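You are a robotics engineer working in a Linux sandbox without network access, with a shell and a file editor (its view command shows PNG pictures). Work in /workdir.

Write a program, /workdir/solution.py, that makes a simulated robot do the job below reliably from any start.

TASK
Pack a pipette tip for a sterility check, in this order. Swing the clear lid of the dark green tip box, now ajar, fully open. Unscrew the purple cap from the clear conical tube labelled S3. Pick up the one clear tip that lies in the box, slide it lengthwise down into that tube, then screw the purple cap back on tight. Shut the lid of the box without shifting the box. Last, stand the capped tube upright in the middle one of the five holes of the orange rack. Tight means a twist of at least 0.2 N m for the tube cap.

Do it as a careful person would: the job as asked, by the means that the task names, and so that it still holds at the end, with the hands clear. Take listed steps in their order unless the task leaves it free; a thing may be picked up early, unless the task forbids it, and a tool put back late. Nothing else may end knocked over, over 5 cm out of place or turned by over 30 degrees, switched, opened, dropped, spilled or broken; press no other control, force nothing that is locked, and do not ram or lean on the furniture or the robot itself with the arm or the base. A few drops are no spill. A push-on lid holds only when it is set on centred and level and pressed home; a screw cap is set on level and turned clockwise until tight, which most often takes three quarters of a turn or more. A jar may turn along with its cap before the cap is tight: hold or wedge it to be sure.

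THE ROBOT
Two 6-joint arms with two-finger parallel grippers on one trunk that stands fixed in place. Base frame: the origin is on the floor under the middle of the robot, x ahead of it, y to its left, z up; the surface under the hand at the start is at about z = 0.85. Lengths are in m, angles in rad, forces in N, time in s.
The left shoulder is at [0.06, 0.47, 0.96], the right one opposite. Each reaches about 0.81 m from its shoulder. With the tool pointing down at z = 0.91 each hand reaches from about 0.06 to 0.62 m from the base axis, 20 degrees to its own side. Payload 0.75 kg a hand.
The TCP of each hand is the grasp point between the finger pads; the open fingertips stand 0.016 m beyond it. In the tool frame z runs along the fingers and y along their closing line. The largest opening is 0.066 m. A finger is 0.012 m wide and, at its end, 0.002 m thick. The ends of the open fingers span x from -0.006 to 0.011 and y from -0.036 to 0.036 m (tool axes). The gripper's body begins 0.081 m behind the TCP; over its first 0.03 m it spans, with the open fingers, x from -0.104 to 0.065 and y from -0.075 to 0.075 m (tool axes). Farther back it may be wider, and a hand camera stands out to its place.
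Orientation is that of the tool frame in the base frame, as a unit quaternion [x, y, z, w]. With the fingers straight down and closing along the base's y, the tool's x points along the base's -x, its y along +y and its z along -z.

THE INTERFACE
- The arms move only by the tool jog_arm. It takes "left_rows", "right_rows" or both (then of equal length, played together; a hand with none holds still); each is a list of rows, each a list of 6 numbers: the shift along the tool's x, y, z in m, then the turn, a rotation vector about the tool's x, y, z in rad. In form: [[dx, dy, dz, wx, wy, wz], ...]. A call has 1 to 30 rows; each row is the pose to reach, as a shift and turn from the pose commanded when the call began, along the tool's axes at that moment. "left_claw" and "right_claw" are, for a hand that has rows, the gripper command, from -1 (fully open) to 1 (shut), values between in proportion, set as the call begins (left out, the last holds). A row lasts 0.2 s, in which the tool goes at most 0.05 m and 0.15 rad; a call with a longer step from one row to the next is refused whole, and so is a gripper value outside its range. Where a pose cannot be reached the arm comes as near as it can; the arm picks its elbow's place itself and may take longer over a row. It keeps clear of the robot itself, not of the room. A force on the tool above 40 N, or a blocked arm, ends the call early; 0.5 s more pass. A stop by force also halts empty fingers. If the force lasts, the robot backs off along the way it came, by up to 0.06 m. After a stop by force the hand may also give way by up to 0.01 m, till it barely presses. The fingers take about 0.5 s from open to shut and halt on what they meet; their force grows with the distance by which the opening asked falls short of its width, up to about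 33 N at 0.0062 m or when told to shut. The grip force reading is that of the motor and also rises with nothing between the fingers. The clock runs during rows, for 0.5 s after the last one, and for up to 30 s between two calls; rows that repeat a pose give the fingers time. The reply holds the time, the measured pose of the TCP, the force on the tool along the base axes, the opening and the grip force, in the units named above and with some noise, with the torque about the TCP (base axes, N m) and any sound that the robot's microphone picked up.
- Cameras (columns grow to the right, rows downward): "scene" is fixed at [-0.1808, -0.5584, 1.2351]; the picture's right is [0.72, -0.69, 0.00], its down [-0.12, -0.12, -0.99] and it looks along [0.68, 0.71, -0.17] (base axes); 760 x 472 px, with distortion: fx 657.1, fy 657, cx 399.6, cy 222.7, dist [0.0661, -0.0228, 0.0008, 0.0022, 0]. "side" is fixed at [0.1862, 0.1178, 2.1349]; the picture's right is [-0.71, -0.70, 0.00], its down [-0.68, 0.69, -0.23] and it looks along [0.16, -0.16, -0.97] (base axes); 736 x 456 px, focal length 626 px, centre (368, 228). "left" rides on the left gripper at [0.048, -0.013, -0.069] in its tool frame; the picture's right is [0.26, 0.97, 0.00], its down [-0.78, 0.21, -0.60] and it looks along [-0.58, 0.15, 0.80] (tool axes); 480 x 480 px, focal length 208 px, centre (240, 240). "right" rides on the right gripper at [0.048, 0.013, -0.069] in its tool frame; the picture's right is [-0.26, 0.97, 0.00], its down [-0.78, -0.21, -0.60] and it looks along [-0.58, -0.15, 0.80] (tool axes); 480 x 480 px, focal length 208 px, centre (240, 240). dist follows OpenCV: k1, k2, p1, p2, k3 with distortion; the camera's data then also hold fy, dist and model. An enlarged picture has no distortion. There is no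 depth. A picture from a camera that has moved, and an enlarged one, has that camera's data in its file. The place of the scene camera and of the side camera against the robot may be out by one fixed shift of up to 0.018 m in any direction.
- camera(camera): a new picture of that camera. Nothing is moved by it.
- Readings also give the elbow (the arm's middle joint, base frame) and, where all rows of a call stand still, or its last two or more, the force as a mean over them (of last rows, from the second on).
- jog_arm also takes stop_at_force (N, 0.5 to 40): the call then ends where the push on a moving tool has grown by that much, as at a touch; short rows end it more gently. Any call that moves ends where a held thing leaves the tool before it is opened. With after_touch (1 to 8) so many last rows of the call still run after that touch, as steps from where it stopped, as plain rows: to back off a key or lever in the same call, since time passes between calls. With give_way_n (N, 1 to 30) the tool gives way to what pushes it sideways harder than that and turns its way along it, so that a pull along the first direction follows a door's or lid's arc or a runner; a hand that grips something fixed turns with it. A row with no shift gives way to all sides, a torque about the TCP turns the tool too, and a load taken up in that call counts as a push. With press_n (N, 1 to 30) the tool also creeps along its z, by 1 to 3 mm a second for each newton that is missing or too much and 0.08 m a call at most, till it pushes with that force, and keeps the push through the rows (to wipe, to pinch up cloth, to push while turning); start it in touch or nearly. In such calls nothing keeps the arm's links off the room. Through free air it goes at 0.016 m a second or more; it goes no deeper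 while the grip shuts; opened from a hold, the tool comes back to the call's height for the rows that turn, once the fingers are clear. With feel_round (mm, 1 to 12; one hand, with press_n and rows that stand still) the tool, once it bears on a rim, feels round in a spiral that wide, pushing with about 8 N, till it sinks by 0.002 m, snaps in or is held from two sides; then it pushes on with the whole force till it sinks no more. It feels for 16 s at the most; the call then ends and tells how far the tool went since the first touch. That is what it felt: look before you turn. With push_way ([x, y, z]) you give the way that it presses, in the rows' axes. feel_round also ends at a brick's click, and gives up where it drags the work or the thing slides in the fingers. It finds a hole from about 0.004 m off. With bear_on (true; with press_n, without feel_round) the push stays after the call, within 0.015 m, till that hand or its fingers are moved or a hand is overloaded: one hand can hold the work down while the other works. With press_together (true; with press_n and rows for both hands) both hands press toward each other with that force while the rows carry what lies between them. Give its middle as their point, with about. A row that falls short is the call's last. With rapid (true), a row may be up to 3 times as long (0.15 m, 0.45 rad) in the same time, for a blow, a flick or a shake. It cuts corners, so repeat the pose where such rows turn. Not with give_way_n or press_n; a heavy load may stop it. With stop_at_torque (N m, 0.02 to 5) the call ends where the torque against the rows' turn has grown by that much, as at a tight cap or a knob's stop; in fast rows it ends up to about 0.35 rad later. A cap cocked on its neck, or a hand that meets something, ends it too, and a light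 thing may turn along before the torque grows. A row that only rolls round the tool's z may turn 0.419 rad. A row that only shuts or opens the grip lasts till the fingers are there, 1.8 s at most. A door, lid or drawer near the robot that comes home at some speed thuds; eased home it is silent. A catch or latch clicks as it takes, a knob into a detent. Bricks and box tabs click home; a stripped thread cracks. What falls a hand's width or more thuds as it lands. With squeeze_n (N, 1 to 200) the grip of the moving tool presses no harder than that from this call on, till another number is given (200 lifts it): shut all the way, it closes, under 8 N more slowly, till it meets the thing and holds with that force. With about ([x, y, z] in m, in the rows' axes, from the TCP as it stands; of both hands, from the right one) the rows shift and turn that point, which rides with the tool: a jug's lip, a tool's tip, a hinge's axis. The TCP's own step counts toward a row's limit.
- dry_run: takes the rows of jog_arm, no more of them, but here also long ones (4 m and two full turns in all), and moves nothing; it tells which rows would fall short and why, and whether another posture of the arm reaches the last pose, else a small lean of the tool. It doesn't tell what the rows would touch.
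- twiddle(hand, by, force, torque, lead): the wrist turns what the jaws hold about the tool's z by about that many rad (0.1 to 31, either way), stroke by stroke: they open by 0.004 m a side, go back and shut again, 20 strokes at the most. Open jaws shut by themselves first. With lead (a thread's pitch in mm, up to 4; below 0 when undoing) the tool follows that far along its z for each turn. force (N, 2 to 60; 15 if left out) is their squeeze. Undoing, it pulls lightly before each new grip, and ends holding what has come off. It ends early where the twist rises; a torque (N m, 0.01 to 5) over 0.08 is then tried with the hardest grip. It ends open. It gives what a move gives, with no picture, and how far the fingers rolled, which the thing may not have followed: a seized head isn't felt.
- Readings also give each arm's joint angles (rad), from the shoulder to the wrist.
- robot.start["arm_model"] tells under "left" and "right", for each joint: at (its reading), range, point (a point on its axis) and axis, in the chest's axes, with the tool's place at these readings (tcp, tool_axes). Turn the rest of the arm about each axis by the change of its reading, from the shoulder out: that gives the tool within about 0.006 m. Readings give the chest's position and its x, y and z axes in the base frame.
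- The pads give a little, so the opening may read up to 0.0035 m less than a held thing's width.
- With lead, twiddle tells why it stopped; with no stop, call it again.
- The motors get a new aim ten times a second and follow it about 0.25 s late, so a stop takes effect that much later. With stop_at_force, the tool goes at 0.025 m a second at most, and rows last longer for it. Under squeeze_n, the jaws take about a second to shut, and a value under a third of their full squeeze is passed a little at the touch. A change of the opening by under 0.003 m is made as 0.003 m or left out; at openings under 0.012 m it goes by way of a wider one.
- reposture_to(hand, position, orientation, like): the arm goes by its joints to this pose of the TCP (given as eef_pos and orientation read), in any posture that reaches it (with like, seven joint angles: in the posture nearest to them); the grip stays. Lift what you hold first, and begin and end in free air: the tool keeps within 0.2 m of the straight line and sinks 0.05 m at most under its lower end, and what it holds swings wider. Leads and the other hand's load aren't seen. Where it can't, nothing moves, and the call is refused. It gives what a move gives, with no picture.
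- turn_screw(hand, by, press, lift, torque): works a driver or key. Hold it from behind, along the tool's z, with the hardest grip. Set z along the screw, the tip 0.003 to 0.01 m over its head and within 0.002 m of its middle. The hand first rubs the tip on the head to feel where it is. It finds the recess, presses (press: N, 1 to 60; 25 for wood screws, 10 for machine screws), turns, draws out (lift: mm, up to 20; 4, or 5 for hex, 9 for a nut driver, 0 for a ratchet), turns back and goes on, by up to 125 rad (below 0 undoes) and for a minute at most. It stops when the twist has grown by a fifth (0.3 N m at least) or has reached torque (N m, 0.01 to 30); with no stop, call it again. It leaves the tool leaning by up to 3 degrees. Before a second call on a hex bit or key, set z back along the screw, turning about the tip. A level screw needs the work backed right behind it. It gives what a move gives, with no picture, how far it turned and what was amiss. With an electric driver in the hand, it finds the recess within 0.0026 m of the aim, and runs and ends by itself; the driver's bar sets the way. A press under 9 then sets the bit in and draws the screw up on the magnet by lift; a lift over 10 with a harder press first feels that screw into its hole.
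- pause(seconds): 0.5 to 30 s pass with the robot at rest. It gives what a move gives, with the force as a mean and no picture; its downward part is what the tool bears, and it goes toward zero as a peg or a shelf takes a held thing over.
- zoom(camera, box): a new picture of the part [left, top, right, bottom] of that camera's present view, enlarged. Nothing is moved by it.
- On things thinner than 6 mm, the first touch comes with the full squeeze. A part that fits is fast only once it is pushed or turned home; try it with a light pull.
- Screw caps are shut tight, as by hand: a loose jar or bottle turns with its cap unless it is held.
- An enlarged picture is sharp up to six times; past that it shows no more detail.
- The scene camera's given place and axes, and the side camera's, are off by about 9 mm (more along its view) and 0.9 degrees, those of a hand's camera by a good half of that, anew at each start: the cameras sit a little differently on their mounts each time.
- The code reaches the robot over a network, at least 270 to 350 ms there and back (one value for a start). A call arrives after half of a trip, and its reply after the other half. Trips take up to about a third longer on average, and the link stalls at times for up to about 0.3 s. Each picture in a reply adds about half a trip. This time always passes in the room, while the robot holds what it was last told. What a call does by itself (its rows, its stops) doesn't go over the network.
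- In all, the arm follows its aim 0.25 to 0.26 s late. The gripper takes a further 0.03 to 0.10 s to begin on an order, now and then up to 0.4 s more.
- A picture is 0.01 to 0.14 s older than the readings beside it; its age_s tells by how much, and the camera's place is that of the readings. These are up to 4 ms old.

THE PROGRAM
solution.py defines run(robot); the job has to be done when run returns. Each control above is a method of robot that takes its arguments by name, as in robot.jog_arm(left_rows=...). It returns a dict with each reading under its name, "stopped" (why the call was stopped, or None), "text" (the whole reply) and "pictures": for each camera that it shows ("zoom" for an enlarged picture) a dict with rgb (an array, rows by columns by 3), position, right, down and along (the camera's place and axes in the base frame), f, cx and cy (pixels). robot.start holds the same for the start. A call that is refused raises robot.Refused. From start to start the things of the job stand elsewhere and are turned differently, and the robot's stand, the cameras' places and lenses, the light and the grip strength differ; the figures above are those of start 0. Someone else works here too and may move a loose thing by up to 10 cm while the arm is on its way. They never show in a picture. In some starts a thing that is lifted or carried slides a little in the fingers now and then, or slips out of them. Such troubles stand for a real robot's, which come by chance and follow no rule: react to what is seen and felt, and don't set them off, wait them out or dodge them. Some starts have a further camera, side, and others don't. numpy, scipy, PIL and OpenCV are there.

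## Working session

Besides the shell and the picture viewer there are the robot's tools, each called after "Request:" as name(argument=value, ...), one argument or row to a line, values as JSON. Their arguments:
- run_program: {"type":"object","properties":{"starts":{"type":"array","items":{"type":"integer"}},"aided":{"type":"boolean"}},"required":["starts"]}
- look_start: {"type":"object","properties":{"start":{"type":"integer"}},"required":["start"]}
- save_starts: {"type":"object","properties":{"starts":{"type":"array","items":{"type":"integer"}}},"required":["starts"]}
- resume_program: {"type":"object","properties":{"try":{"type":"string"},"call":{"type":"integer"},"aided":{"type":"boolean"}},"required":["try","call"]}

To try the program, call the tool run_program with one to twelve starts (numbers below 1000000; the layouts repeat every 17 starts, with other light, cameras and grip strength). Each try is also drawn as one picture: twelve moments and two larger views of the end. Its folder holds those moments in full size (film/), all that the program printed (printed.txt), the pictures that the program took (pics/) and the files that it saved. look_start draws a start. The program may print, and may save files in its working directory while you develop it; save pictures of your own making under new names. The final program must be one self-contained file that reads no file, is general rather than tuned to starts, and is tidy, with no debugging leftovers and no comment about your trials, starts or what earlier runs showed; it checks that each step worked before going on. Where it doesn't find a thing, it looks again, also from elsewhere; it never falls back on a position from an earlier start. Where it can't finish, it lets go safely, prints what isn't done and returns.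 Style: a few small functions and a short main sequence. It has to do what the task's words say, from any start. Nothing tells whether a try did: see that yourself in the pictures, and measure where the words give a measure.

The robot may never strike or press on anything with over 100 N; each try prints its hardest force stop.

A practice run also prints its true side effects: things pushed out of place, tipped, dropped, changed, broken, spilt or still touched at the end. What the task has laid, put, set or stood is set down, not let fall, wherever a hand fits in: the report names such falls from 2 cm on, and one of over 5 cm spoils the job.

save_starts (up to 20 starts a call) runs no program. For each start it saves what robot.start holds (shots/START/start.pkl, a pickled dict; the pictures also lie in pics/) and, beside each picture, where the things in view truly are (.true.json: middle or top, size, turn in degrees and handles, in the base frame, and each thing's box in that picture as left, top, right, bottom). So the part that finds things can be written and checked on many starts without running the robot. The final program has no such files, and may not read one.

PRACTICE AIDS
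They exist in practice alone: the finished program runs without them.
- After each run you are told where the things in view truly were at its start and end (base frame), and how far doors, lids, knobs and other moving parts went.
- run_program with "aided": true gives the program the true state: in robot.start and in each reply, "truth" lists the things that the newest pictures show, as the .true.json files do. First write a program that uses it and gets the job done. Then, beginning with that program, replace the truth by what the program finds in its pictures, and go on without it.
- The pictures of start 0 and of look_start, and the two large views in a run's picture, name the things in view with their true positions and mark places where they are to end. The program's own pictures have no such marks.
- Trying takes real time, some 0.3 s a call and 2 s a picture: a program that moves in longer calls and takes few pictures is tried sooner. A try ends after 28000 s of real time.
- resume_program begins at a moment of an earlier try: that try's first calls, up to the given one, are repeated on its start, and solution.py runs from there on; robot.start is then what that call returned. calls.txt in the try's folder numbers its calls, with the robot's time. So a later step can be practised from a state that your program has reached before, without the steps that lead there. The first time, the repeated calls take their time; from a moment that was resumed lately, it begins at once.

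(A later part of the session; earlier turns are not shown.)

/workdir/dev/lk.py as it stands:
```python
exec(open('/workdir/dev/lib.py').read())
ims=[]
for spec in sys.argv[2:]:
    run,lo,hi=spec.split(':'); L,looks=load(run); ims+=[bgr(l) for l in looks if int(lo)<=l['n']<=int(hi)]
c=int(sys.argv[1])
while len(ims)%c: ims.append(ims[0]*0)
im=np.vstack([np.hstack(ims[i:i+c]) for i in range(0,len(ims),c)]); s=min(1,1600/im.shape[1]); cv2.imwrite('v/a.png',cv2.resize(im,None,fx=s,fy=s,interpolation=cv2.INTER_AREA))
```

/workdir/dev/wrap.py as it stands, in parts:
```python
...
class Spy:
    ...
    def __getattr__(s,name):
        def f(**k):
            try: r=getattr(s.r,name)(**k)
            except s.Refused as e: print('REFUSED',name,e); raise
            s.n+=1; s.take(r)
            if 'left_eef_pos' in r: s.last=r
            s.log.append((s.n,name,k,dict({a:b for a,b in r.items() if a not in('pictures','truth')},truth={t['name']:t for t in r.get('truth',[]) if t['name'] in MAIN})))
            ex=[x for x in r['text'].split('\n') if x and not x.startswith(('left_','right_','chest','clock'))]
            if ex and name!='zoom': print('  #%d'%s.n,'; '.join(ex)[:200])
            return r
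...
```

```bash
cd /workdir; sed -i "s/('left_','right_','chest','clock'))\]$/('left','right','chest','clock'))]/" dev/wrap.py; grep -c "'left','right','chest'" dev/wrap.py; grep -v "joints allow" runs/013_start2/printed.txt | cut -c1-200 | head -40; python3 dev/tr.py 013_2 274 290 lid,box | cut -c1-150;  python3 dev/tr.py 013_2 307 328 tube,cap | grep -v "miss\|zoom"| cut -c1-170; python3 dev/lk.py 4 013_2:260:332
```

```text
1
resume tighten 0.0010999999999999665
tw 0.31
tw 0.4
tw 0.28
tw 0.27
back -0.44
back -0.37
back -0.3
back -0.18
back -0.16
stop -0.23
tw 0.3
tw 0.31
tw 0.41
== tighten2: call 267 t=505 lid 115.0 box [0.421, -0.15, 0.895] -90.0 tube [0.288, -0.03, 0.906] 0 cap [0.288, -0.03, 0.961] tip [0.291, -0.032, 0.9]
lid 114.5
lid 2.5
== shut_lid: call 294 t=557 lid -0.0 box [0.416, -0.146, 0.895] -90.0 tube [0.288, -0.03, 0.906] 0 cap [0.288, -0.03, 0.961] tip [0.291, -0.032, 0.9]
rack [ 0.0462  0.2547 -0.0364]
rack again [-0.0001  0.0004  0.0005] (0.02783781662583351, np.float64(0.6692307692307692), np.float64(0.09811731879667915)) cap [-0.0005 -0.0001  0.0024]
in by [ 0.0004 -0.0003  0.0001]
stands [-0.0007 -0.0017  0.0585]
== stand_tube_in_rack: call 332 t=626 lid -0.0 box [0.416, -0.146, 0.895] -90.0 tube [0.462, 0.108, 0.91] 0 cap [0.462, 0.108, 0.965] tip [0.465, 0.108, 0.904]
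274 jog_ar r t=515 rows=1 p=[ 0.5821 -0.213   1.0524] op=0.0000 F=[-7  0 -6] Tz=-0.34 q6=-1.40 lid115.0 box[0.421, -0.15, 0.895] y-90.0 t0
275 jog_ar r t=516 rows=4 p=[ 0.5825 -0.2146  1.0374] op=0.0000 F=[-1  0 -3] Tz=-0.33 q6=-1.45 lid115.0 box[0.421, -0.15, 0.895] y-90.0 t0
     miss [ 0.3 -1.8 -4.9]
276 jog_ar r t=518 rows=4 p=[ 0.5825 -0.2125  1.0422] op=0.0000 F=[ 0  1 -3] Tz=-0.22 q6=-1.45 lid115.0 box[0.421, -0.15, 0.895] y-90.0 t0
     miss [ 0.4  0.3 -0.1]
277 jog_ar r t=521 rows=9 p=[ 0.5838 -0.2123  0.9822] op=0.0000 F=[-2  0 -3] Tz=-0.17 q6=-1.65 lid115.0 box[0.421, -0.15, 0.895] y-90.0 t0
     miss [ 0.7  0.6 -0.4]
278 jog_ar r t=528 rows=30 p=[ 0.4467 -0.2124  1.0361] op=0.0000 F=[15  2 -1] Tz=0.35 q6=-1.65 lid51.8 box[0.416, -0.146, 0.895] y-90.0 t0
279 jog_ar r t=533 rows=22 p=[ 0.3856 -0.1958  0.9808] op=0.0000 F=[0 1 0] Tz=-0.09 q6=-2.02 lid-0.0 box[0.416, -0.146, 0.895] y-90.0 t0
     miss [0.7 0.6 4. ]
280 jog_ar r t=535 rows=4 p=[ 0.3849 -0.1942  0.9809] op=0.0000 F=[2 1 0] Tz=0.02 q6=-2.02 lid-0.0 box[0.416, -0.146, 0.895] y-90.0 t0
     miss [0.  2.2 4.1]
281 jog_ar r t=536 rows=4 p=[ 0.3854 -0.1958  0.9807] op=0.0000 F=[2 2 3] Tz=0.07 q6=-2.03 lid-0.0 box[0.416, -0.146, 0.895] y-90.0 t0
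     miss [0.5 0.6 3.8]
282 jog_ar r t=538 rows=4 p=[ 0.3853 -0.1971  0.9807] op=0.0000 F=[3 0 3] Tz=0.19 q6=-2.01 lid-0.0 box[0.416, -0.146, 0.895] y-90.0 t0
     miss [ 0.5 -0.7  3.9]
283 jog_ar r t=540 rows=4 p=[ 0.3852 -0.1964  0.9807] op=0.0000 F=[-2  2  6] Tz=-0.31 q6=-2.03 lid-0.0 box[0.416, -0.146, 0.895] y-90.0 t0
     miss [ 0.3 -0.   3.9]
284 jog_ar r t=541 rows=4 p=[ 0.3859 -0.1962  0.981 ] op=0.0000 F=[6 0 8] Tz=0.31 q6=-2.02 lid-0.0 box[0.416, -0.146, 0.895] y-90.0 t0
     miss [1.  0.2 4.2]
285 jog_ar r t=543 rows=6 p=[ 0.3841 -0.1979  1.0055] op=0.0000 F=[4 0 0] Tz=0.09 q6=-1.75 lid-0.0 box[0.416, -0.146, 0.895] y-90.0 t0
     miss [  0.3  -1.8 -10.9]
286 jog_ar r t=545 rows=4 p=[ 0.383  -0.1961  1.0122] op=0.0000 F=[8 1 0] Tz=0.32 q6=-1.75 lid-0.0 box[0.416, -0.146, 0.895] y-90.0 t0
     miss [-0.8  0.1 -4.3]
287 jog_ar r t=547 rows=6 p=[ 0.3829 -0.1961  1.0121] op=0.0658 F=[6 3 0] Tz=-0.10 q6=-1.76 lid-0.0 box[0.416, -0.146, 0.895] y-90.0 t0
288 repost r t=549 rows=0 p=[ 0.3707 -0.2021  1.0727] op=0.0658 F=[ 4  1 -7] Tz=0.18 q6=-1.75 lid-0.0 box[0.416, -0.146, 0.895] y-90.0 t0
289 repost r t=551 rows=0 p=[ 0.434  -0.2234  1.1288] op=0.0658 F=[-13  -6 -10] Tz=-0.03 q6=-0.81 lid-0.0 box[0.416, -0.146, 0.895] y-90.0 t0
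290 jog_ar r t=552 rows=1 p=[ 0.4339 -0.2237  1.1298] op=0.0658 F=[3 2 4] Tz=0.06 q6=-0.81 lid-0.0 box[0.416, -0.146, 0.895] y-90.0 t0
307 jog_ar l t=578 rows=6 p=[ 0.2848 -0.0338  0.972 ] op=0.0506 F=[ 3 -5  2] Tz=-0.04 q6=0.04 tube[0.288, -0.03, 0.906] y119.0 t0 cap[0.288, -0.03, 0.961] y-120.0 t0
308 jog_ar l t=581 rows=6 p=[ 0.2844 -0.034   0.9723] op=0.0334 F=[-1  4  0] Tz=0.02 q6=0.04 tube[0.287, -0.029, 0.907] y119.0 t0 cap[0.288, -0.029, 0.961] y-120.0 t0
310 jog_ar l t=583 rows=7 p=[ 0.2847 -0.0347  0.9837] op=0.0334 F=[  4 -12   3] Tz=0.02 q6=0.04 tube[0.288, -0.03, 0.918] y119.0 t0 cap[0.288, -0.03, 0.972] y-120.0 t0
311 jog_ar l t=588 rows=17 p=[0.2837 0.1039 0.9848] op=0.0334 F=[ 2 -4  0] Tz=0.03 q6=0.04 tube[0.287, 0.108, 0.919] y127.0 t0 cap[0.287, 0.109, 0.973] y-112.0 t0
312 jog_ar l t=590 rows=9 p=[0.2804 0.1053 1.0377] op=0.0334 F=[-2  4 -6] Tz=0.02 q6=0.04 tube[0.284, 0.11, 0.972] y127.0 t0 cap[0.284, 0.11, 1.026] y-112.0 t0
314 jog_ar l t=596 rows=21 p=[0.4601 0.1069 1.0407] op=0.0334 F=[-8  7 -8] Tz=-0.05 q6=0.03 tube[0.462, 0.11, 0.975] y143.0 t0 cap[0.462, 0.11, 1.03] y-96.0 t0
317 jog_ar l t=600 rows=6 p=[0.4607 0.1052 1.0317] op=0.0334 F=[ 6 -6  4] Tz=0.01 q6=0.03 tube[0.462, 0.108, 0.966] y143.0 t0 cap[0.463, 0.108, 1.021] y-96.0 t0
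318 jog_ar l t=602 rows=4 p=[0.4605 0.1069 1.03  ] op=0.0334 F=[-6  5 -5] Tz=0.00 q6=0.03 tube[0.462, 0.11, 0.965] y143.0 t0 cap[0.462, 0.11, 1.019] y-96.0 t0
319 jog_ar l t=604 rows=4 p=[0.4616 0.1065 1.0347] op=0.0334 F=[ 9 -8  6] Tz=-0.01 q6=0.03 tube[0.464, 0.109, 0.97] y143.0 t0 cap[0.464, 0.11, 1.024] y-96.0 t0
320 jog_ar l t=605 rows=4 p=[0.4602 0.1062 1.0297] op=0.0334 F=[ 13 -11   6] Tz=0.00 q6=0.03 tube[0.462, 0.109, 0.964] y143.0 t0 cap[0.462, 0.109, 1.018] y-96.0 t0
321 jog_ar l t=607 rows=4 p=[0.4602 0.1075 1.0312] op=0.0334 F=[ 6 -5  3] Tz=0.00 q6=0.03 tube[0.462, 0.111, 0.966] y143.0 t0 cap[0.462, 0.111, 1.02] y-96.0 t0
323 jog_ar l t=610 rows=11 p=[0.4601 0.1071 1.0156] op=0.0334 F=[10 -9  5] Tz=-0.02 q6=0.03 tube[0.461, 0.11, 0.95] y143.0 t1 cap[0.462, 0.11, 1.004] y-96.0 t1
324 jog_ar l t=613 rows=11 p=[0.4603 0.1059 0.9758] op=0.0334 F=[ 9 -8  4] Tz=0.00 q6=0.03 tube[0.462, 0.109, 0.911] y143.0 t0 cap[0.462, 0.109, 0.965] y-97.0 t0
325 jog_ar l t=616 rows=6 p=[0.4599 0.1063 0.9759] op=0.0504 F=[-2  3 -4] Tz=0.00 q6=0.03 tube[0.462, 0.108, 0.91] y143.0 t0 cap[0.462, 0.108, 0.965] y-97.0 t0
326 jog_ar l t=618 rows=8 p=[0.459  0.1062 1.0371] op=0.0504 F=[ 4 -5  2] Tz=-0.01 q6=0.02 tube[0.462, 0.108, 0.91] y143.0 t0 cap[0.462, 0.108, 0.965] y-97.0 t0
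327 jog_ar l t=620 rows=6 p=[0.459  0.1063 1.0372] op=0.0660 F=[ 4 -3  2] Tz=-0.04 q6=0.02 tube[0.462, 0.108, 0.91] y143.0 t0 cap[0.462, 0.108, 0.965] y-97.0 t0
```

View /workdir/v/a.png

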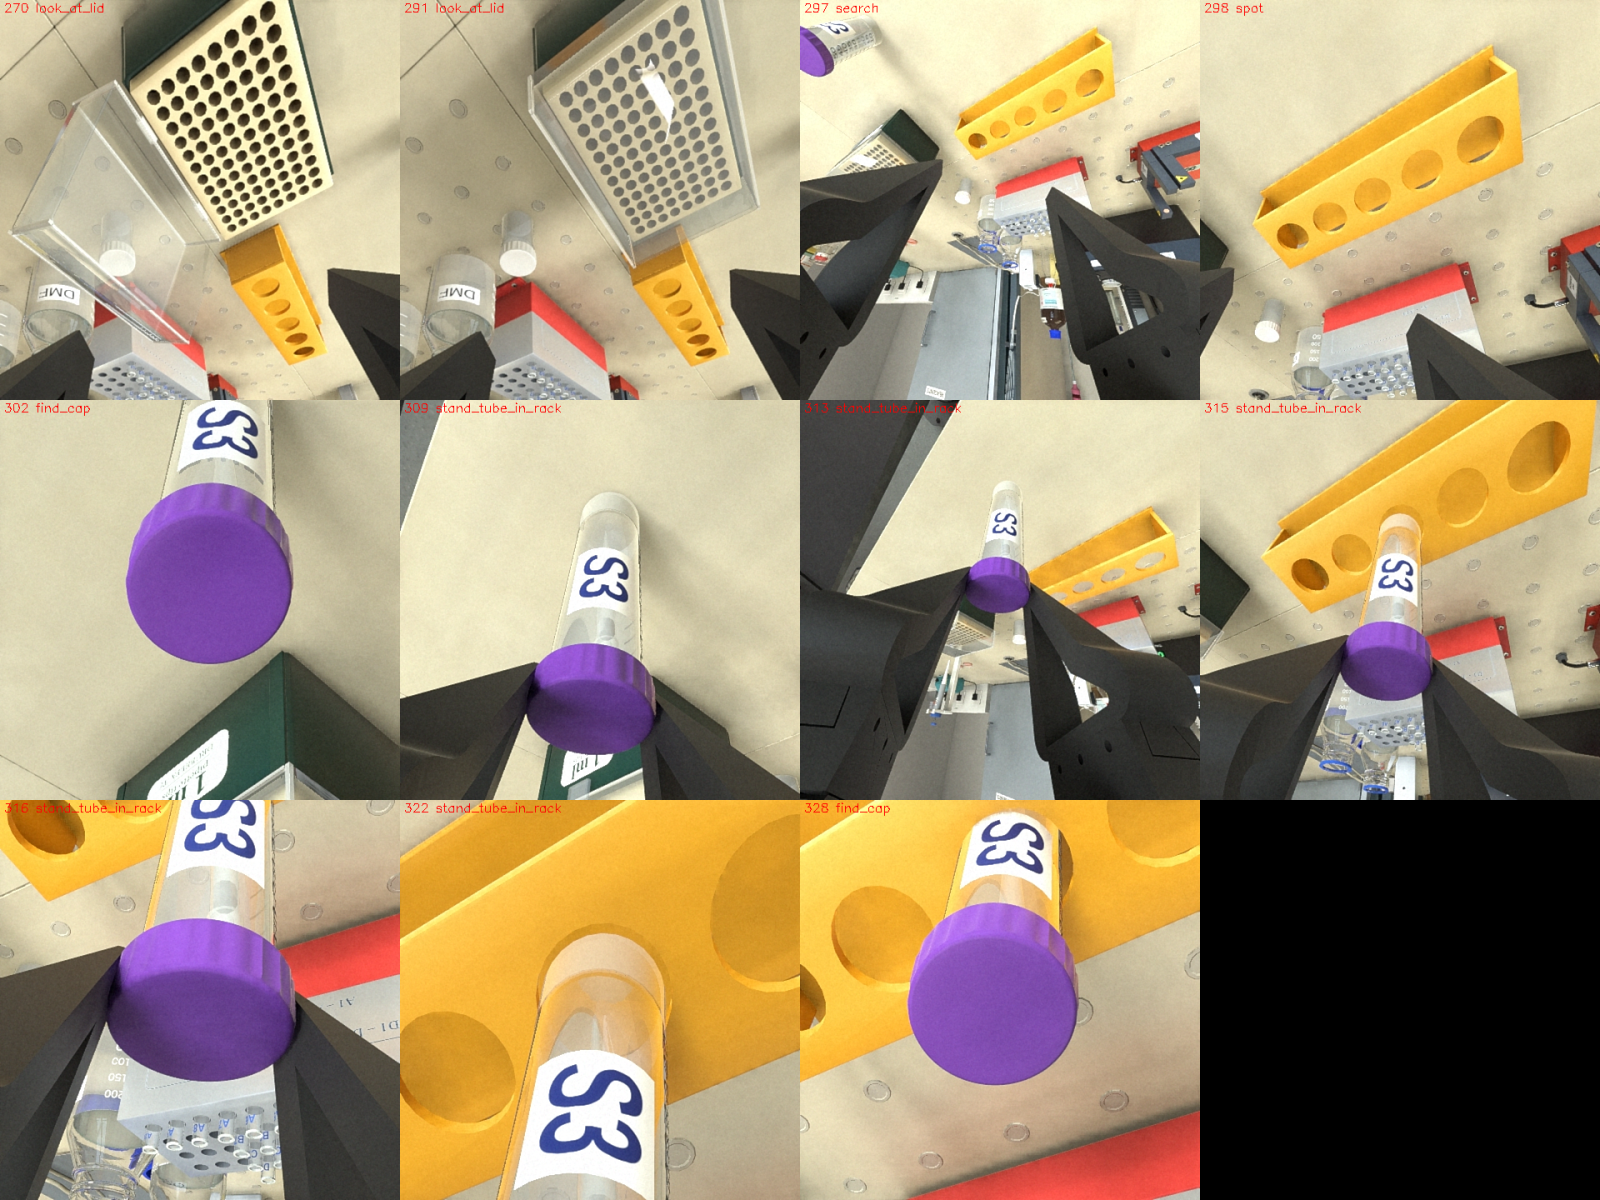

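```bash
cd /workdir; ls; ls src dev; wc -l src/*; cat b.sh; cat src/1_head.py src/2_arm.py
```

```text
__pycache__
b.sh
dev
mont.py
pics
runs
shots
solution.py
src
start0
summ.py
v
dev:
a1.py
a10.py
a11.py
a2.py
a3.py
a4.py
a5.py
a6.py
a7.py
a8.py
a9.py
an.py
base.py
e1.py
e2.py
e3.py
e4.py
lib.py
lk.py
t1.py
t10.py
t2.py
t3.py
t4.py
t5.py
t6.py
t7.py
t8.py
t9.py
tr.py
vis.py
wrap.py
x1.py
x2.py
x3.py
x4.py

src:
1_head.py
2_arm.py
3_see.py
4_cal.py
5_find.py
6_job.py
6_zcap.py
7_rack.py
   79 src/1_head.py
  186 src/2_arm.py
  243 src/3_see.py
   42 src/4_cal.py
  103 src/5_find.py
  146 src/6_job.py
  114 src/6_zcap.py
   31 src/7_rack.py
  944 total
#!/bin/bash
cd /workdir; if [ -z "$1" ]; then cat src/[0-9]*.py > solution.py; else cat src/[0-9]*.py dev/wrap.py dev/$1.py > solution.py; fi; python3 -m py_compile solution.py && echo built
"""Pack a pipette tip into the sample tube and stand the capped tube in the rack.

The arms read their own pose some degrees off, so each is first calibrated against the grid of holes
in the tip box. After that, every thing is measured by the camera of the hand that is to touch it.
"""
from math import radians

import cv2
import numpy as np
from scipy import ndimage, optimize
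from scipy.spatial import cKDTree
from scipy.spatial.transform import Rotation

# Sizes of the things, in m. The box's frame lies in the middle of its tray, with x toward the hinge.
TRAY_HEIGHT = 0.090
HOLE_PITCH, HOLE_RADIUS = 0.0095, 0.0037
HOLES = np.array([[(i - 3.5) * HOLE_PITCH, (j - 5.5) * HOLE_PITCH, 0] for i in range(8) for j in range(12)])
HINGE = np.array([0.050, 0, -0.013])
LID_DEPTH, LID_HALF_WIDTH, LID_HEIGHT, LID_OPEN = 0.098, 0.0645, 0.032, radians(115)
CAP_RADIUS, CAP_HEIGHT, CAP_LEVEL = 0.0175, 0.012, 0.110
TUBE_RADIUS, TUBE_HEIGHT = 0.0145, 0.113
RACK_HEIGHT, RACK_FLOOR, RACK_HOLE_RADIUS = 0.055, 0.004, 0.0157
RACK_HOLES = np.array([[0, 0.042 * k, 0] for k in range(-2, 3)])
TIP_LENGTH, TIP_RADIUS = 0.088, 0.0045
FINGER_END = 0.016
HEADROOM = 1.04  # a hand above this height clears the things of the job
UP = np.array([0, 0, 1.0])


class Trouble(Exception):
    """A step can't be finished."""


# ---------------------------------------------------------------- geometry

def pose(position=(0, 0, 0), turn=(0, 0, 0)):
    matrix = np.eye(4)
    matrix[:3, :3] = cv2.Rodrigues(np.array(turn, float))[0]
    matrix[:3, 3] = position
    return matrix


def inverse(frame):
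    return np.linalg.inv(frame)


def turn_of(frame):
    return Rotation.from_matrix(frame[:3, :3]).as_rotvec()


def apply(frame, points):
    return np.asarray(points) @ frame[:3, :3].T + frame[:3, 3]


def moved(frame, shift):
    return pose(shift) @ frame


def bearing(vector):
    return np.arctan2(vector[1], vector[0])


def hand_pose(position, heading, pitch=0.0, roll=0.0):
    """A tool pose whose fingers lean by pitch from straight down toward the heading."""
    return pose(position, UP * heading) @ pose(turn=(0, np.pi - pitch, 0)) @ pose(turn=UP * roll)


def between(start, end, step=0.015, angle=0.08):
    """Poses along the straight way from start to end."""
    shift, turn = end[:3, 3] - start[:3, 3], turn_of(inverse(start) @ end)
    count = int(max(np.linalg.norm(shift) / step, np.linalg.norm(turn) / angle)) + 1
    return [moved(start, shift * part) @ pose(turn=turn * part) for part in np.arange(1, count + 1) / count]


def circle(count):
    angles = np.arange(count) * 2 * np.pi / count
    return np.c_[np.cos(angles), np.sin(angles), np.zeros(count)]


# ---------------------------------------------------------------- the arms

class Arm:
    """One arm. It takes and gives true poses, and makes up for its misreadings and its friction."""

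    JOINTS = [0, 1, 3, 4, 5, 6]
    ERROR_SIZES = np.r_[np.radians([2, 0.6, 0.6, 4, 3, 3]), [0.006] * 6, np.radians([0.4] * 3)]
    OUTLINE = [(0, -0.036, FINGER_END), (0, 0.036, FINGER_END), (0.066, 0, -0.078), (-0.125, 0, -0.1), (0.04, 0, -0.2),
               (0.022, -0.075, -0.08), (0.022, 0.075, -0.08)]

    def __init__(self, robot, side):
        self.robot, self.side, self.other = robot, side, None
        model = robot.start["arm_model"][side]
        chest = np.array(robot.start["chest position"])
        self.zero, self.limits, self.points, axes = (
            np.array(model[key])[self.JOINTS] for key in ("at", "range", "point", "axis"))
        self.points += chest
        self.axes = axes / np.linalg.norm(axes, axis=1)[:, None]
        self.shoulder = self.points[1]
        self.zero_pose = pose(chest + model["tcp"], Rotation.from_matrix(np.transpose(model["tool_axes"])).as_rotvec())
        self.errors = np.zeros(15)  # of the six joints, the base's place, the camera's place and its turn
        self.trim = np.zeros(6)  # what the aims have had to be corrected by
        self.read(robot.start)
        self.aim = self.joints.copy()
        self.mount = inverse(self.chain(self.joints)[0]) @ camera_pose(robot.start["pictures"][side])

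    def chain(self, joints):
        """The tool's pose and Jacobian at these joint angles."""
        frame, points, axes = np.eye(4), [], []
        for point, axis, angle in zip(self.points, self.axes, joints - self.zero):
            points.append(apply(frame, point))
            axes.append(frame[:3, :3] @ axis)
            link = pose(turn=axis * angle)
            link[:3, 3] = point - link[:3, :3] @ point
            frame = frame @ link
        frame = frame @ self.zero_pose
        return frame, np.c_[np.cross(axes, frame[:3, 3] - points), axes].T

    def true_pose(self, joints, errors):
        return moved(self.chain(joints + errors[:6])[0], errors[6:9])

    def true_camera(self, joints, given, errors):
        in_tool = inverse(self.chain(joints)[0]) @ given
        return self.true_pose(joints, errors) @ in_tool @ pose(errors[9:12], errors[12:])

    @property
    def pose(self):
        return self.true_pose(self.joints, self.errors)

    def solve(self, goal, joints):
        """The joint readings near these that bring the tool to the goal, or None."""
        for _ in range(25):
            frame, jacobian = self.chain(joints + self.errors[:6])
            miss = np.r_[goal[:3, 3] - self.errors[6:9] - frame[:3, 3], turn_of(goal[:3, :3] @ frame[:3, :3].T)]
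            if np.linalg.norm(miss) < 1e-4:
                return joints
            step = jacobian.T @ np.linalg.solve(jacobian @ jacobian.T + 1e-5 * np.eye(6), miss)
            joints = np.clip(joints + step / max(1, abs(step).max() / 0.5), *self.limits.T)
        return None

    def reaches(self, goal, farthest=0.57):
        """Whether the wrist stays so near that the elbow is well bent; a straight arm misreads forces."""
        return 0.2 < np.linalg.norm(apply(goal, (0, 0, -0.2)) - self.shoulder) < farthest

    def posture(self, goal):
        """The joint readings for the goal with the forearm least twisted, or None."""
        waist = self.axes[0, 2] * bearing(apply(goal, (0, 0, -0.2)) - self.shoulder)
        found = [self.solve(goal, np.array([waist, 0, 1.3, 0, bend, 0])) for bend in (1.2, -0.8)]
        return min((joints for joints in found if joints is not None), key=lambda joints: abs(joints[3]), default=None)

    def read(self, reply):
        joints = np.array(reply[self.side + "_joint angles"])[self.JOINTS]
        frame, jacobian = self.chain(joints)
        self.joints = joints + np.linalg.pinv(jacobian[:3]) @ (reply[self.side + "_eef_pos"] - frame[:3, 3])
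        self.opening = reply[self.side + "_opening"]
        self.twist = reply[self.side + "_torque"][2]

    def call(self, control, **arguments):
        reply = getattr(self.robot, control)(**arguments)
        self.read(reply)
        self.other.read(reply)
        return reply

    def lead(self, joints, way=0):
        """The aims that hold the joints here against gravity, or move them this way against friction."""
        load = np.sin(joints[1])
        sag = np.array([0, -0.84 - 0.75 * load, -0.37, 0, -0.15, 0])
        friction = np.array([0.12, 0.95 + 0.55 * load, 0.43, 0.2, 0.2, 0.15])
        return joints + self.trim + np.radians(sag + way * friction)

    def jog(self, aims, opening=None, **options):
        """Plays these joint aims as the rows of one call."""
        start = inverse(self.chain(self.aim)[0])
        steps = [start @ self.chain(aim)[0] for aim in aims]
        options[self.side + "_rows"] = [[*step[:3, 3], *turn_of(step)] for step in steps]
        if opening is not None:
            options[self.side + "_claw"] = float(np.clip(1 - opening / 0.033, -1, 1))
        reply = self.call("jog_arm", **options)
        self.aim = self.joints if reply["stopped"] else aims[-1]
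        return reply

    def follow(self, poses, **options):
        """Leads the tool through these poses and lets the joints relax there."""
        joints, way, aims = self.joints, np.zeros(6), []
        for goal in poses:
            before, joints = joints, self.solve(goal, joints)
            if joints is None:
                raise Trouble(f"the {self.side} arm can't reach that far")
            way = np.clip(way + (joints - before) / radians(0.1), -1, 1)
            aims.append(self.lead(joints, way))
        aims += [aims[-1]] * 2 + [self.lead(joints)]
        for first in range(0, len(aims), 30):
            reply = self.jog(aims[first:first + 30], **options)
            if reply["stopped"] and "stop_at_torque" in options:
                return
            if reply["stopped"]:
                raise Trouble(f"the {self.side} arm was stopped: {reply['stopped']}")
        self.trim = np.clip(self.trim + 0.6 * (joints - self.joints), -radians(0.7), radians(0.7))

    def go(self, goal, within=0.003, step=0.015):
        """Moves the tool straight to the goal and makes good what it falls short."""
        for attempt in range(5):
            self.follow(between(self.pose, goal, step))
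            gap = inverse(goal) @ self.pose
            miss = max(np.linalg.norm(gap[:3, 3]), 0.1 * np.linalg.norm(turn_of(gap)))
            if miss < within:
                break
            if attempt and miss > 0.01:
                raise Trouble(f"something is in the way of the {self.side} hand")

    def bear_down(self, depth):
        """Leaves the aim this far under the tool, so that it rests on what it holds."""
        self.jog([self.lead(self.solve(moved(self.pose, -UP * depth), self.joints))])

    def swing(self, goal, load=(0, 0, 0)):
        """Goes to the goal by the joints, keeping the hand and this point of its load above the things."""
        def lowest(joints):
            return apply(self.true_pose(joints, self.errors), self.OUTLINE + [load])[:, 2].min()

        def raised(joints, height):
            return joints if lowest(joints) > height else raised(joints - (0, 0.02, 0, 0, 0, 0), height)

        end = self.posture(goal)
        if end is None:
            raise Trouble(f"the {self.side} arm can't reach that far")
        for height in HEADROOM + np.arange(0, 0.15, 0.02):
            way = [self.joints, raised(self.joints, height), raised(end, height), end]
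            if min(map(lowest, np.linspace(way[1], way[2], 15))) > HEADROOM:
                break
        self.trim = np.zeros(6)
        for before, joints in zip(way, way[1:]):
            if joints is not before:
                self.reposture(joints)
        self.jog([self.lead(end)])

    def reposture(self, joints, tries=4):
        """Goes straight to these joint angles; in two legs where that is refused or stopped."""
        aim = self.lead(joints, np.clip((joints - self.joints) / 0.01, -1, 1))
        frame = self.chain(aim)[0]
        try:
            reply = self.call("reposture_to", hand=self.side, position=frame[:3, 3].tolist(), like=np.insert(aim, 2, 0).tolist(),
                              orientation=Rotation.from_matrix(frame[:3, :3]).as_quat().tolist())
            self.aim, hitch = (self.joints if reply["stopped"] else aim), reply["stopped"]
        except self.robot.Refused as refusal:
            hitch = str(refusal)
        if hitch and not tries:
            raise Trouble(f"the {self.side} arm can't get there: {hitch}")
        if hitch:
            self.reposture((self.joints + joints) / 2, tries - 1)
            self.reposture(joints, tries - 1)

    def grip(self, opening, force=200):
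        self.jog([self.aim] * 6, opening, squeeze_n=force)

    def look(self, target=None, radius=None):
        """A picture by the hand's camera: all of its view, or enlarged round the target."""
        box = [0, 0, 480, 480]
        if target is not None:
            seen = apply(inverse(self.pose @ self.mount @ pose(self.errors[9:12], self.errors[12:])), target)
            half = int(np.clip(208 * radius * np.linalg.norm(seen) / seen[2] ** 2, 40, 240))
            middle = np.clip(240 + 208 * seen[:2] / seen[2], half, 480 - half).astype(int)
            box = np.r_[middle - half, middle + half].tolist()
        data = self.robot.zoom(camera=self.side, box=box)["pictures"]["zoom"]
        return Picture(data, self.true_camera(self.joints, camera_pose(data), self.errors))
```

```bash
cd /workdir; cat src/3_see.py
```

```text
# ---------------------------------------------------------------- pictures

def camera_pose(data):
    return pose(data["position"], Rotation.from_matrix(np.c_[data["right"], data["down"], data["along"]]).as_rotvec())


class Picture:
    """A picture without distortion, and the true pose of its camera."""

    def __init__(self, data, camera):
        self.data, self.camera, self.rgb = data, camera, np.asarray(data["rgb"])
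        self.focal, self.centre = data["f"], np.array([data["cx"], data["cy"]])
        self.grey = self.rgb[..., :2].astype(np.float32).mean(2)

    def within(self, frame):
        """The same picture, taking and giving points in this frame."""
        return Picture(self.data, inverse(frame) @ self.camera)

    def project(self, points):
        seen = (points - self.camera[:3, 3]) @ self.camera[:3, :3]
        return seen[..., :2] / np.maximum(seen[..., 2:], 1e-3) * self.focal + self.centre

    def shows(self, points):
        pixels = self.project(points)
        return ((pixels > 2) & (pixels < np.array(self.grey.shape[::-1]) - 2)).all(-1)

    def on_level(self, pixels, height):
        flat = (pixels - self.centre) / self.focal
        rays = flat @ self.camera[:3, :2].T + self.camera[:3, 2]
        return self.camera[:3, 3] + rays * (height - self.camera[2, 3]) / rays[..., 2:]

    def sample(self, image, points):
        pixels = (self.project(points) - 0.5).astype(np.float32)
        return cv2.remap(image, pixels[..., 0], pixels[..., 1], cv2.INTER_LINEAR, borderMode=cv2.BORDER_REPLICATE)

    def edges(self, image, points, normals, reach):
        """The pixels near these points where the image rises most along the normals, and by how much."""
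        offsets = np.linspace(-reach, reach, 25)
        rise = ndimage.gaussian_filter1d(
            self.sample(image, points[:, None] + normals[:, None] * offsets[:, None]), 1.2, order=1, mode="nearest")
        peak = np.clip(rise.argmax(1), 1, 23)
        low, top, high = (rise[np.arange(len(points)), peak + side] for side in (-1, 0, 1))
        offset = offsets[peak] + np.clip((low - high) / (2 * (low - 2 * top + high) - 1e-9), -1, 1) * reach / 12
        found = points + normals * offset[:, None]
        return self.project(found), top * ((top >= low) & (top >= high) & self.shows(found))

    def patches(self, colour):
        """The outlines of the patches of this colour, largest first."""
        low, high = colour
        hsv = cv2.cvtColor(cv2.GaussianBlur(self.rgb, (0, 0), 1).astype(np.float32) / 255, cv2.COLOR_RGB2HSV)
        mask = cv2.morphologyEx(cv2.inRange(hsv, low, high), cv2.MORPH_OPEN, np.ones((3, 3)))
        outlines = cv2.findContours(mask, cv2.RETR_EXTERNAL, cv2.CHAIN_APPROX_NONE)[0]
        return [line[:, 0] + 0.5 for line in sorted(outlines, key=cv2.contourArea, reverse=True) if len(line) > 25]


GREEN = (95, 0.15, 0.06), (190, 1, 0.55)
PURPLE = (247, 0.22, 0.15), (315, 1, 1)
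ORANGE = (22, 0.5, 0.25), (58, 1, 1)


def plane(centre, half, step):
    """A level square of points round the centre."""
    along = np.arange(-half, half, step)
    return np.stack(np.broadcast_arrays(centre[0] + along[:, None], centre[1] + along, centre[2]), -1)


def dark_spots(picture, guess):
    """Where the level of the guess shows round dark spots of the size of the tray's holes."""
    points = plane(guess, 0.13, 0.0005)
    image = np.log(picture.sample(picture.grey, points) + 20)
    xx, yy, xy = (ndimage.gaussian_filter(image, 4.4, order=order) * 4.4 ** 2 for order in ((2, 0), (0, 2), (1, 1)))
    spot = ((xx + yy) / 2 - np.hypot((xx - yy) / 2, xy)) * ndimage.binary_erosion(picture.shows(points), iterations=7)
    return points[(spot == ndimage.maximum_filter(spot, 11)) & (spot > 0.012)]


def grow_lattice(spots, seed, step):
    """The cells of a square lattice, grown from the seed, that have a spot, and their spots."""
    cells = np.mgrid[-12:13, -12:13].reshape(2, -1).T.astype(float)
    warp = np.array([[step[0], -step[1], seed[0]], [step[1], step[0], seed[1]], [0, 0, 1]])
    for reach in (1, 2, 3, 5, 8, 12, 12):
        near = cells[abs(cells).max(1) <= reach]
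        distance, index = spots.query(cv2.perspectiveTransform(near[None], warp)[0])
        hit = distance < (0.0025 if reach == 1 else 0.0015)
        warp = cv2.findHomography(near[hit], spots.data[index[hit]])[0] if hit.sum() >= 7 else None
        if warp is None:
            return cells[:0], index[:0]
    return near[hit], index[hit]


def match_holes(picture, guess):
    """Holes of the tray, in the box's frame, and their pixels; or None."""
    points = dark_spots(picture, guess)
    if len(points) < 45:
        return None
    spots = cKDTree(points[:, :2])
    distance, neighbours = spots.query(spots.data, 9)
    steps = spots.data[neighbours[:, 1:]] - spots.data[:, None]
    disorder = abs(distance[:, 1:5] - HOLE_PITCH).max(1) + np.linalg.norm(steps.sum(1), axis=1)
    cells, index = max((grow_lattice(spots, spots.data[k], max(steps[k, :4], key=lambda step: step[0]))
                        for k in np.argsort(disorder)[:5]), key=lambda found: len(found[0]))
    middles = np.mgrid[-3.5:4, -5.5:6].reshape(2, -1).T
    inside = (abs(cells - middles[:, None]) < (4, 6)).all(2)
    second, best = np.argsort(inside.sum(1))[-2:]
    if inside[best].sum() < max(45, inside[second].sum() + 3):
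        return None
    holes = np.pad((cells[inside[best]] - middles[best]) * HOLE_PITCH, ((0, 0), (0, 1)))
    return holes, picture.project(points[index[inside[best]]])


def fit_rims(picture, frame, holes, radius, reaches, freedom):
    """The frame of a plate with these dark holes, the share of their rims that shows, and its scatter in mm."""
    count = int(radius / 0.0003)
    centres, normals = np.repeat(holes, count, 0), np.tile(circle(count), (len(holes), 1))
    for reach in reaches:
        pixels, strength = picture.within(frame).edges(picture.grey, centres + normals * radius, normals, reach)
        clear = strength > 0.3 * np.percentile(strength, 75)
        if clear.mean() < 0.3:
            return frame, 0, np.inf

        def misfit(v):
            rims = picture.within(frame @ pose(v[:3], v[3:6] * freedom)).on_level(pixels[clear], 0)
            return (np.linalg.norm(rims - centres[clear], axis=1) - radius - v[6]) * 1000

        fit = optimize.least_squares(misfit, np.zeros(7), loss="cauchy", f_scale=0.12, x_scale=[1, 1, 1, 10, 10, 10, 1])
        frame = frame @ pose(fit.x[:3], fit.x[3:6] * freedom)
    return frame, clear.mean(), np.median(abs(fit.fun))


def fit_tray(picture, guess):
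    """The box's frame, or None."""
    match = match_holes(picture, guess)
    if match is None:
        return None
    holes, pixels = match
    box = pose(guess)
    shift = optimize.least_squares(
        lambda v: (picture.project(apply(box @ pose(v[:3], v[3:]), holes)) - pixels).ravel(), np.zeros(6), loss="soft_l1").x
    box, share, scatter = fit_rims(picture, box @ pose(shift[:3], shift[3:]), HOLES, HOLE_RADIUS, (0.0014, 0.0009), 1)
    return box if share > 0.4 and scatter < 0.18 else None


def on_lid(angle, out, up, aside=0.0):
    """A point of the lid in the box's frame: out from the hinge and up from the lid's rim."""
    cos, sin = np.cos(angle), np.sin(angle)
    return HINGE + np.stack(np.broadcast_arrays(up * sin - out * cos, aside, out * sin + up * cos), -1)


def lid_angle(picture):
    """The angle at which the edges of the lid best lie on edges in a picture that is given in the box's frame."""
    image = cv2.GaussianBlur(np.log(picture.rgb[..., 2].astype(np.float32) + 30), (0, 0), 0.9)
    slope = [cv2.Sobel(image, cv2.CV_32F, *order) for order in ((1, 0), (0, 1))]
    half, part = LID_HALF_WIDTH, np.linspace(0.05, 0.95, 40)[:, None]
    lines = [((LID_DEPTH, up, -half), (LID_DEPTH, up, half)) for up in (0, LID_HEIGHT)]
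    lines += [((0.02, up, side), (LID_DEPTH, up, side)) for up in (0, LID_HEIGHT) for side in (-half, half)]
    lines += [((LID_DEPTH, 0, side), (LID_DEPTH, LID_HEIGHT, side)) for side in (-half, half)]
    angles = np.radians(np.arange(-10, 126, 0.5))
    score = np.zeros(len(angles))
    for start, end in np.array(lines):
        points = on_lid(angles[:, None], *(start + part * (end - start)).T)
        along = np.diff(picture.project(points[:, [0, -1]]), axis=1)
        along /= np.linalg.norm(along, axis=2, keepdims=True)
        right, down = (picture.sample(component, points) for component in slope)
        edge = abs(right * along[..., 1] - down * along[..., 0]) - 2 * abs(right * along[..., 0] + down * along[..., 1])
        score += ndimage.maximum_filter1d((np.clip(edge, 0, 0.1) * picture.shows(points)).mean(1), 3)
    LID_DEBUG.append(score)
    return angles[ndimage.gaussian_filter1d(score, 1.5).argmax()]


def best_placing(image, points, stencil, turns):
    """How well the stencil, a function of level points, can match this image of the points, and in which frame."""
    step = points[1, 0, 0] - points[0, 0, 0]
    square = plane((0, 0, 0), (int(0.1 / step) + 0.5) * step, step) + (step / 2, step / 2, 0)
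    found = []
    for turn in turns:
        weights = stencil(square[..., :2] @ pose(turn=UP * turn)[:2, :2]).astype(np.float32)
        match = cv2.filter2D(image.astype(np.float32), -1, weights / weights[weights > 0].sum(), borderType=cv2.BORDER_CONSTANT)
        _, score, _, (column, row) = cv2.minMaxLoc(match)
        found.append((score, pose(points[row, column], UP * turn)))
    return max(found, key=lambda placing: placing[0])


def fit_rack(picture, height):
    """The frame of the middle hole in the rack's top, which is at about this height; or None."""
    def stencil(points):
        gap = (np.linalg.norm(points[..., None, :] - RACK_HOLES[:, :2], axis=-1).min(-1) - RACK_HOLE_RADIUS) / 0.0015
        return gap * np.exp(-gap ** 2 / 2)

    for outline in picture.patches(ORANGE)[:2]:
        points = plane(picture.on_level(outline.mean(0), height), 0.16, 0.0015)
        level = np.log(picture.sample(picture.grey, points) + 20)
        contrast = np.clip(level - cv2.GaussianBlur(level, (0, 0), 3), -0.03, 0.03) * picture.shows(points)
        score, rack = best_placing(contrast, points, stencil, np.radians(np.arange(-90, 90, 2.5)))
        rack, share, scatter = fit_rims(picture, rack, RACK_HOLES, RACK_HOLE_RADIUS, (0.004, 0.002, 0.0012), UP)
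        DEBUG.append((score,share,scatter))
        if share > 0.65 and scatter < 0.35 and abs(rack[2, 3] - height) < 0.015:
            return rack
    return None


def fit_tip(picture, guess):
    """The frame of the lying tip, at its wide end with x toward its point; or None."""
    def stencil(points):
        radius = np.interp(points[..., 0], (0.02 - TIP_LENGTH / 2, TIP_LENGTH / 2), (TIP_RADIUS, 0.0008))
        gap = np.maximum(abs(points[..., 1]) - radius, abs(points[..., 0]) - TIP_LENGTH / 2)
        inside, around = np.clip(0.5 - gap / 0.001, 0, 1), (gap > 0.0005) & (gap < 0.0035)
        return inside / inside.sum() - around / around.sum()

    whiteness = np.log(np.maximum(picture.rgb[..., 2] - 0.55 * picture.rgb[..., 0], 0).astype(np.float32) + 25)
    tip, turns = pose(guess), np.arange(0, 360, 3)
    for half, step in ((0.11, 0.001), (0.06, 0.0005)):
        points = plane(tip[:3, 3], half, step)
        level = picture.sample(cv2.GaussianBlur(whiteness, (0, 0), 0.8), points)
        disc = cv2.getStructuringElement(cv2.MORPH_ELLIPSE, (int(0.007 / step) * 2 + 1,) * 2)
        ground = cv2.morphologyEx(cv2.morphologyEx(level, cv2.MORPH_CLOSE, disc), cv2.MORPH_OPEN, disc)
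        score, tip = best_placing(np.clip((level - ground) / 0.1, 0, 1) * picture.shows(points), points, stencil, np.radians(turns))
        turns = np.degrees(bearing(tip[:, 0])) + np.arange(-3, 3.5)
    DEBUG.append(score)
    return tip @ pose((-TIP_LENGTH / 2, 0, 0)) if score > 0.65 else None


def fit_cap(picture, height):
    """The middle of the level purple cap at about this height, from its outline and its size; or None."""
    rim = np.vstack([circle(48) * CAP_RADIUS + UP * side * CAP_HEIGHT / 2 for side in (-1, 1)])
    directions = circle(36)[:, :2].T
    for outline in picture.patches(PURPLE)[:2]:
        extent = (outline @ directions).max(0) + 0.5
        pixel = 2 * CAP_RADIUS / (extent[:18] + extent[18:]).max()
        guess = apply(picture.camera, np.r_[outline.mean(0) - picture.centre, picture.focal] * pixel)
        away = picture.camera[:3, 3] - guess
        outermost = rim[(picture.project(rim + guess) @ directions).argmax(0)]
        shown = (away[2] > 0) | (outermost[:, :2] @ away[:2] > -0.4 * CAP_RADIUS * np.linalg.norm(away[:2]))

        def misfit(cap):
            return ((picture.project(rim + cap) @ directions).max(0) - extent)[shown] * pixel * 1000

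        fit = optimize.least_squares(misfit, guess, loss="cauchy", f_scale=0.3, x_scale=0.001)
        DEBUG.append(np.percentile(abs(fit.fun), 75))
        if np.percentile(abs(fit.fun), 75) < 1 and abs(fit.x[2] - height) < 0.02:
            return fit.x
    return None

DEBUG=[]; LID_DEBUG=[]
```

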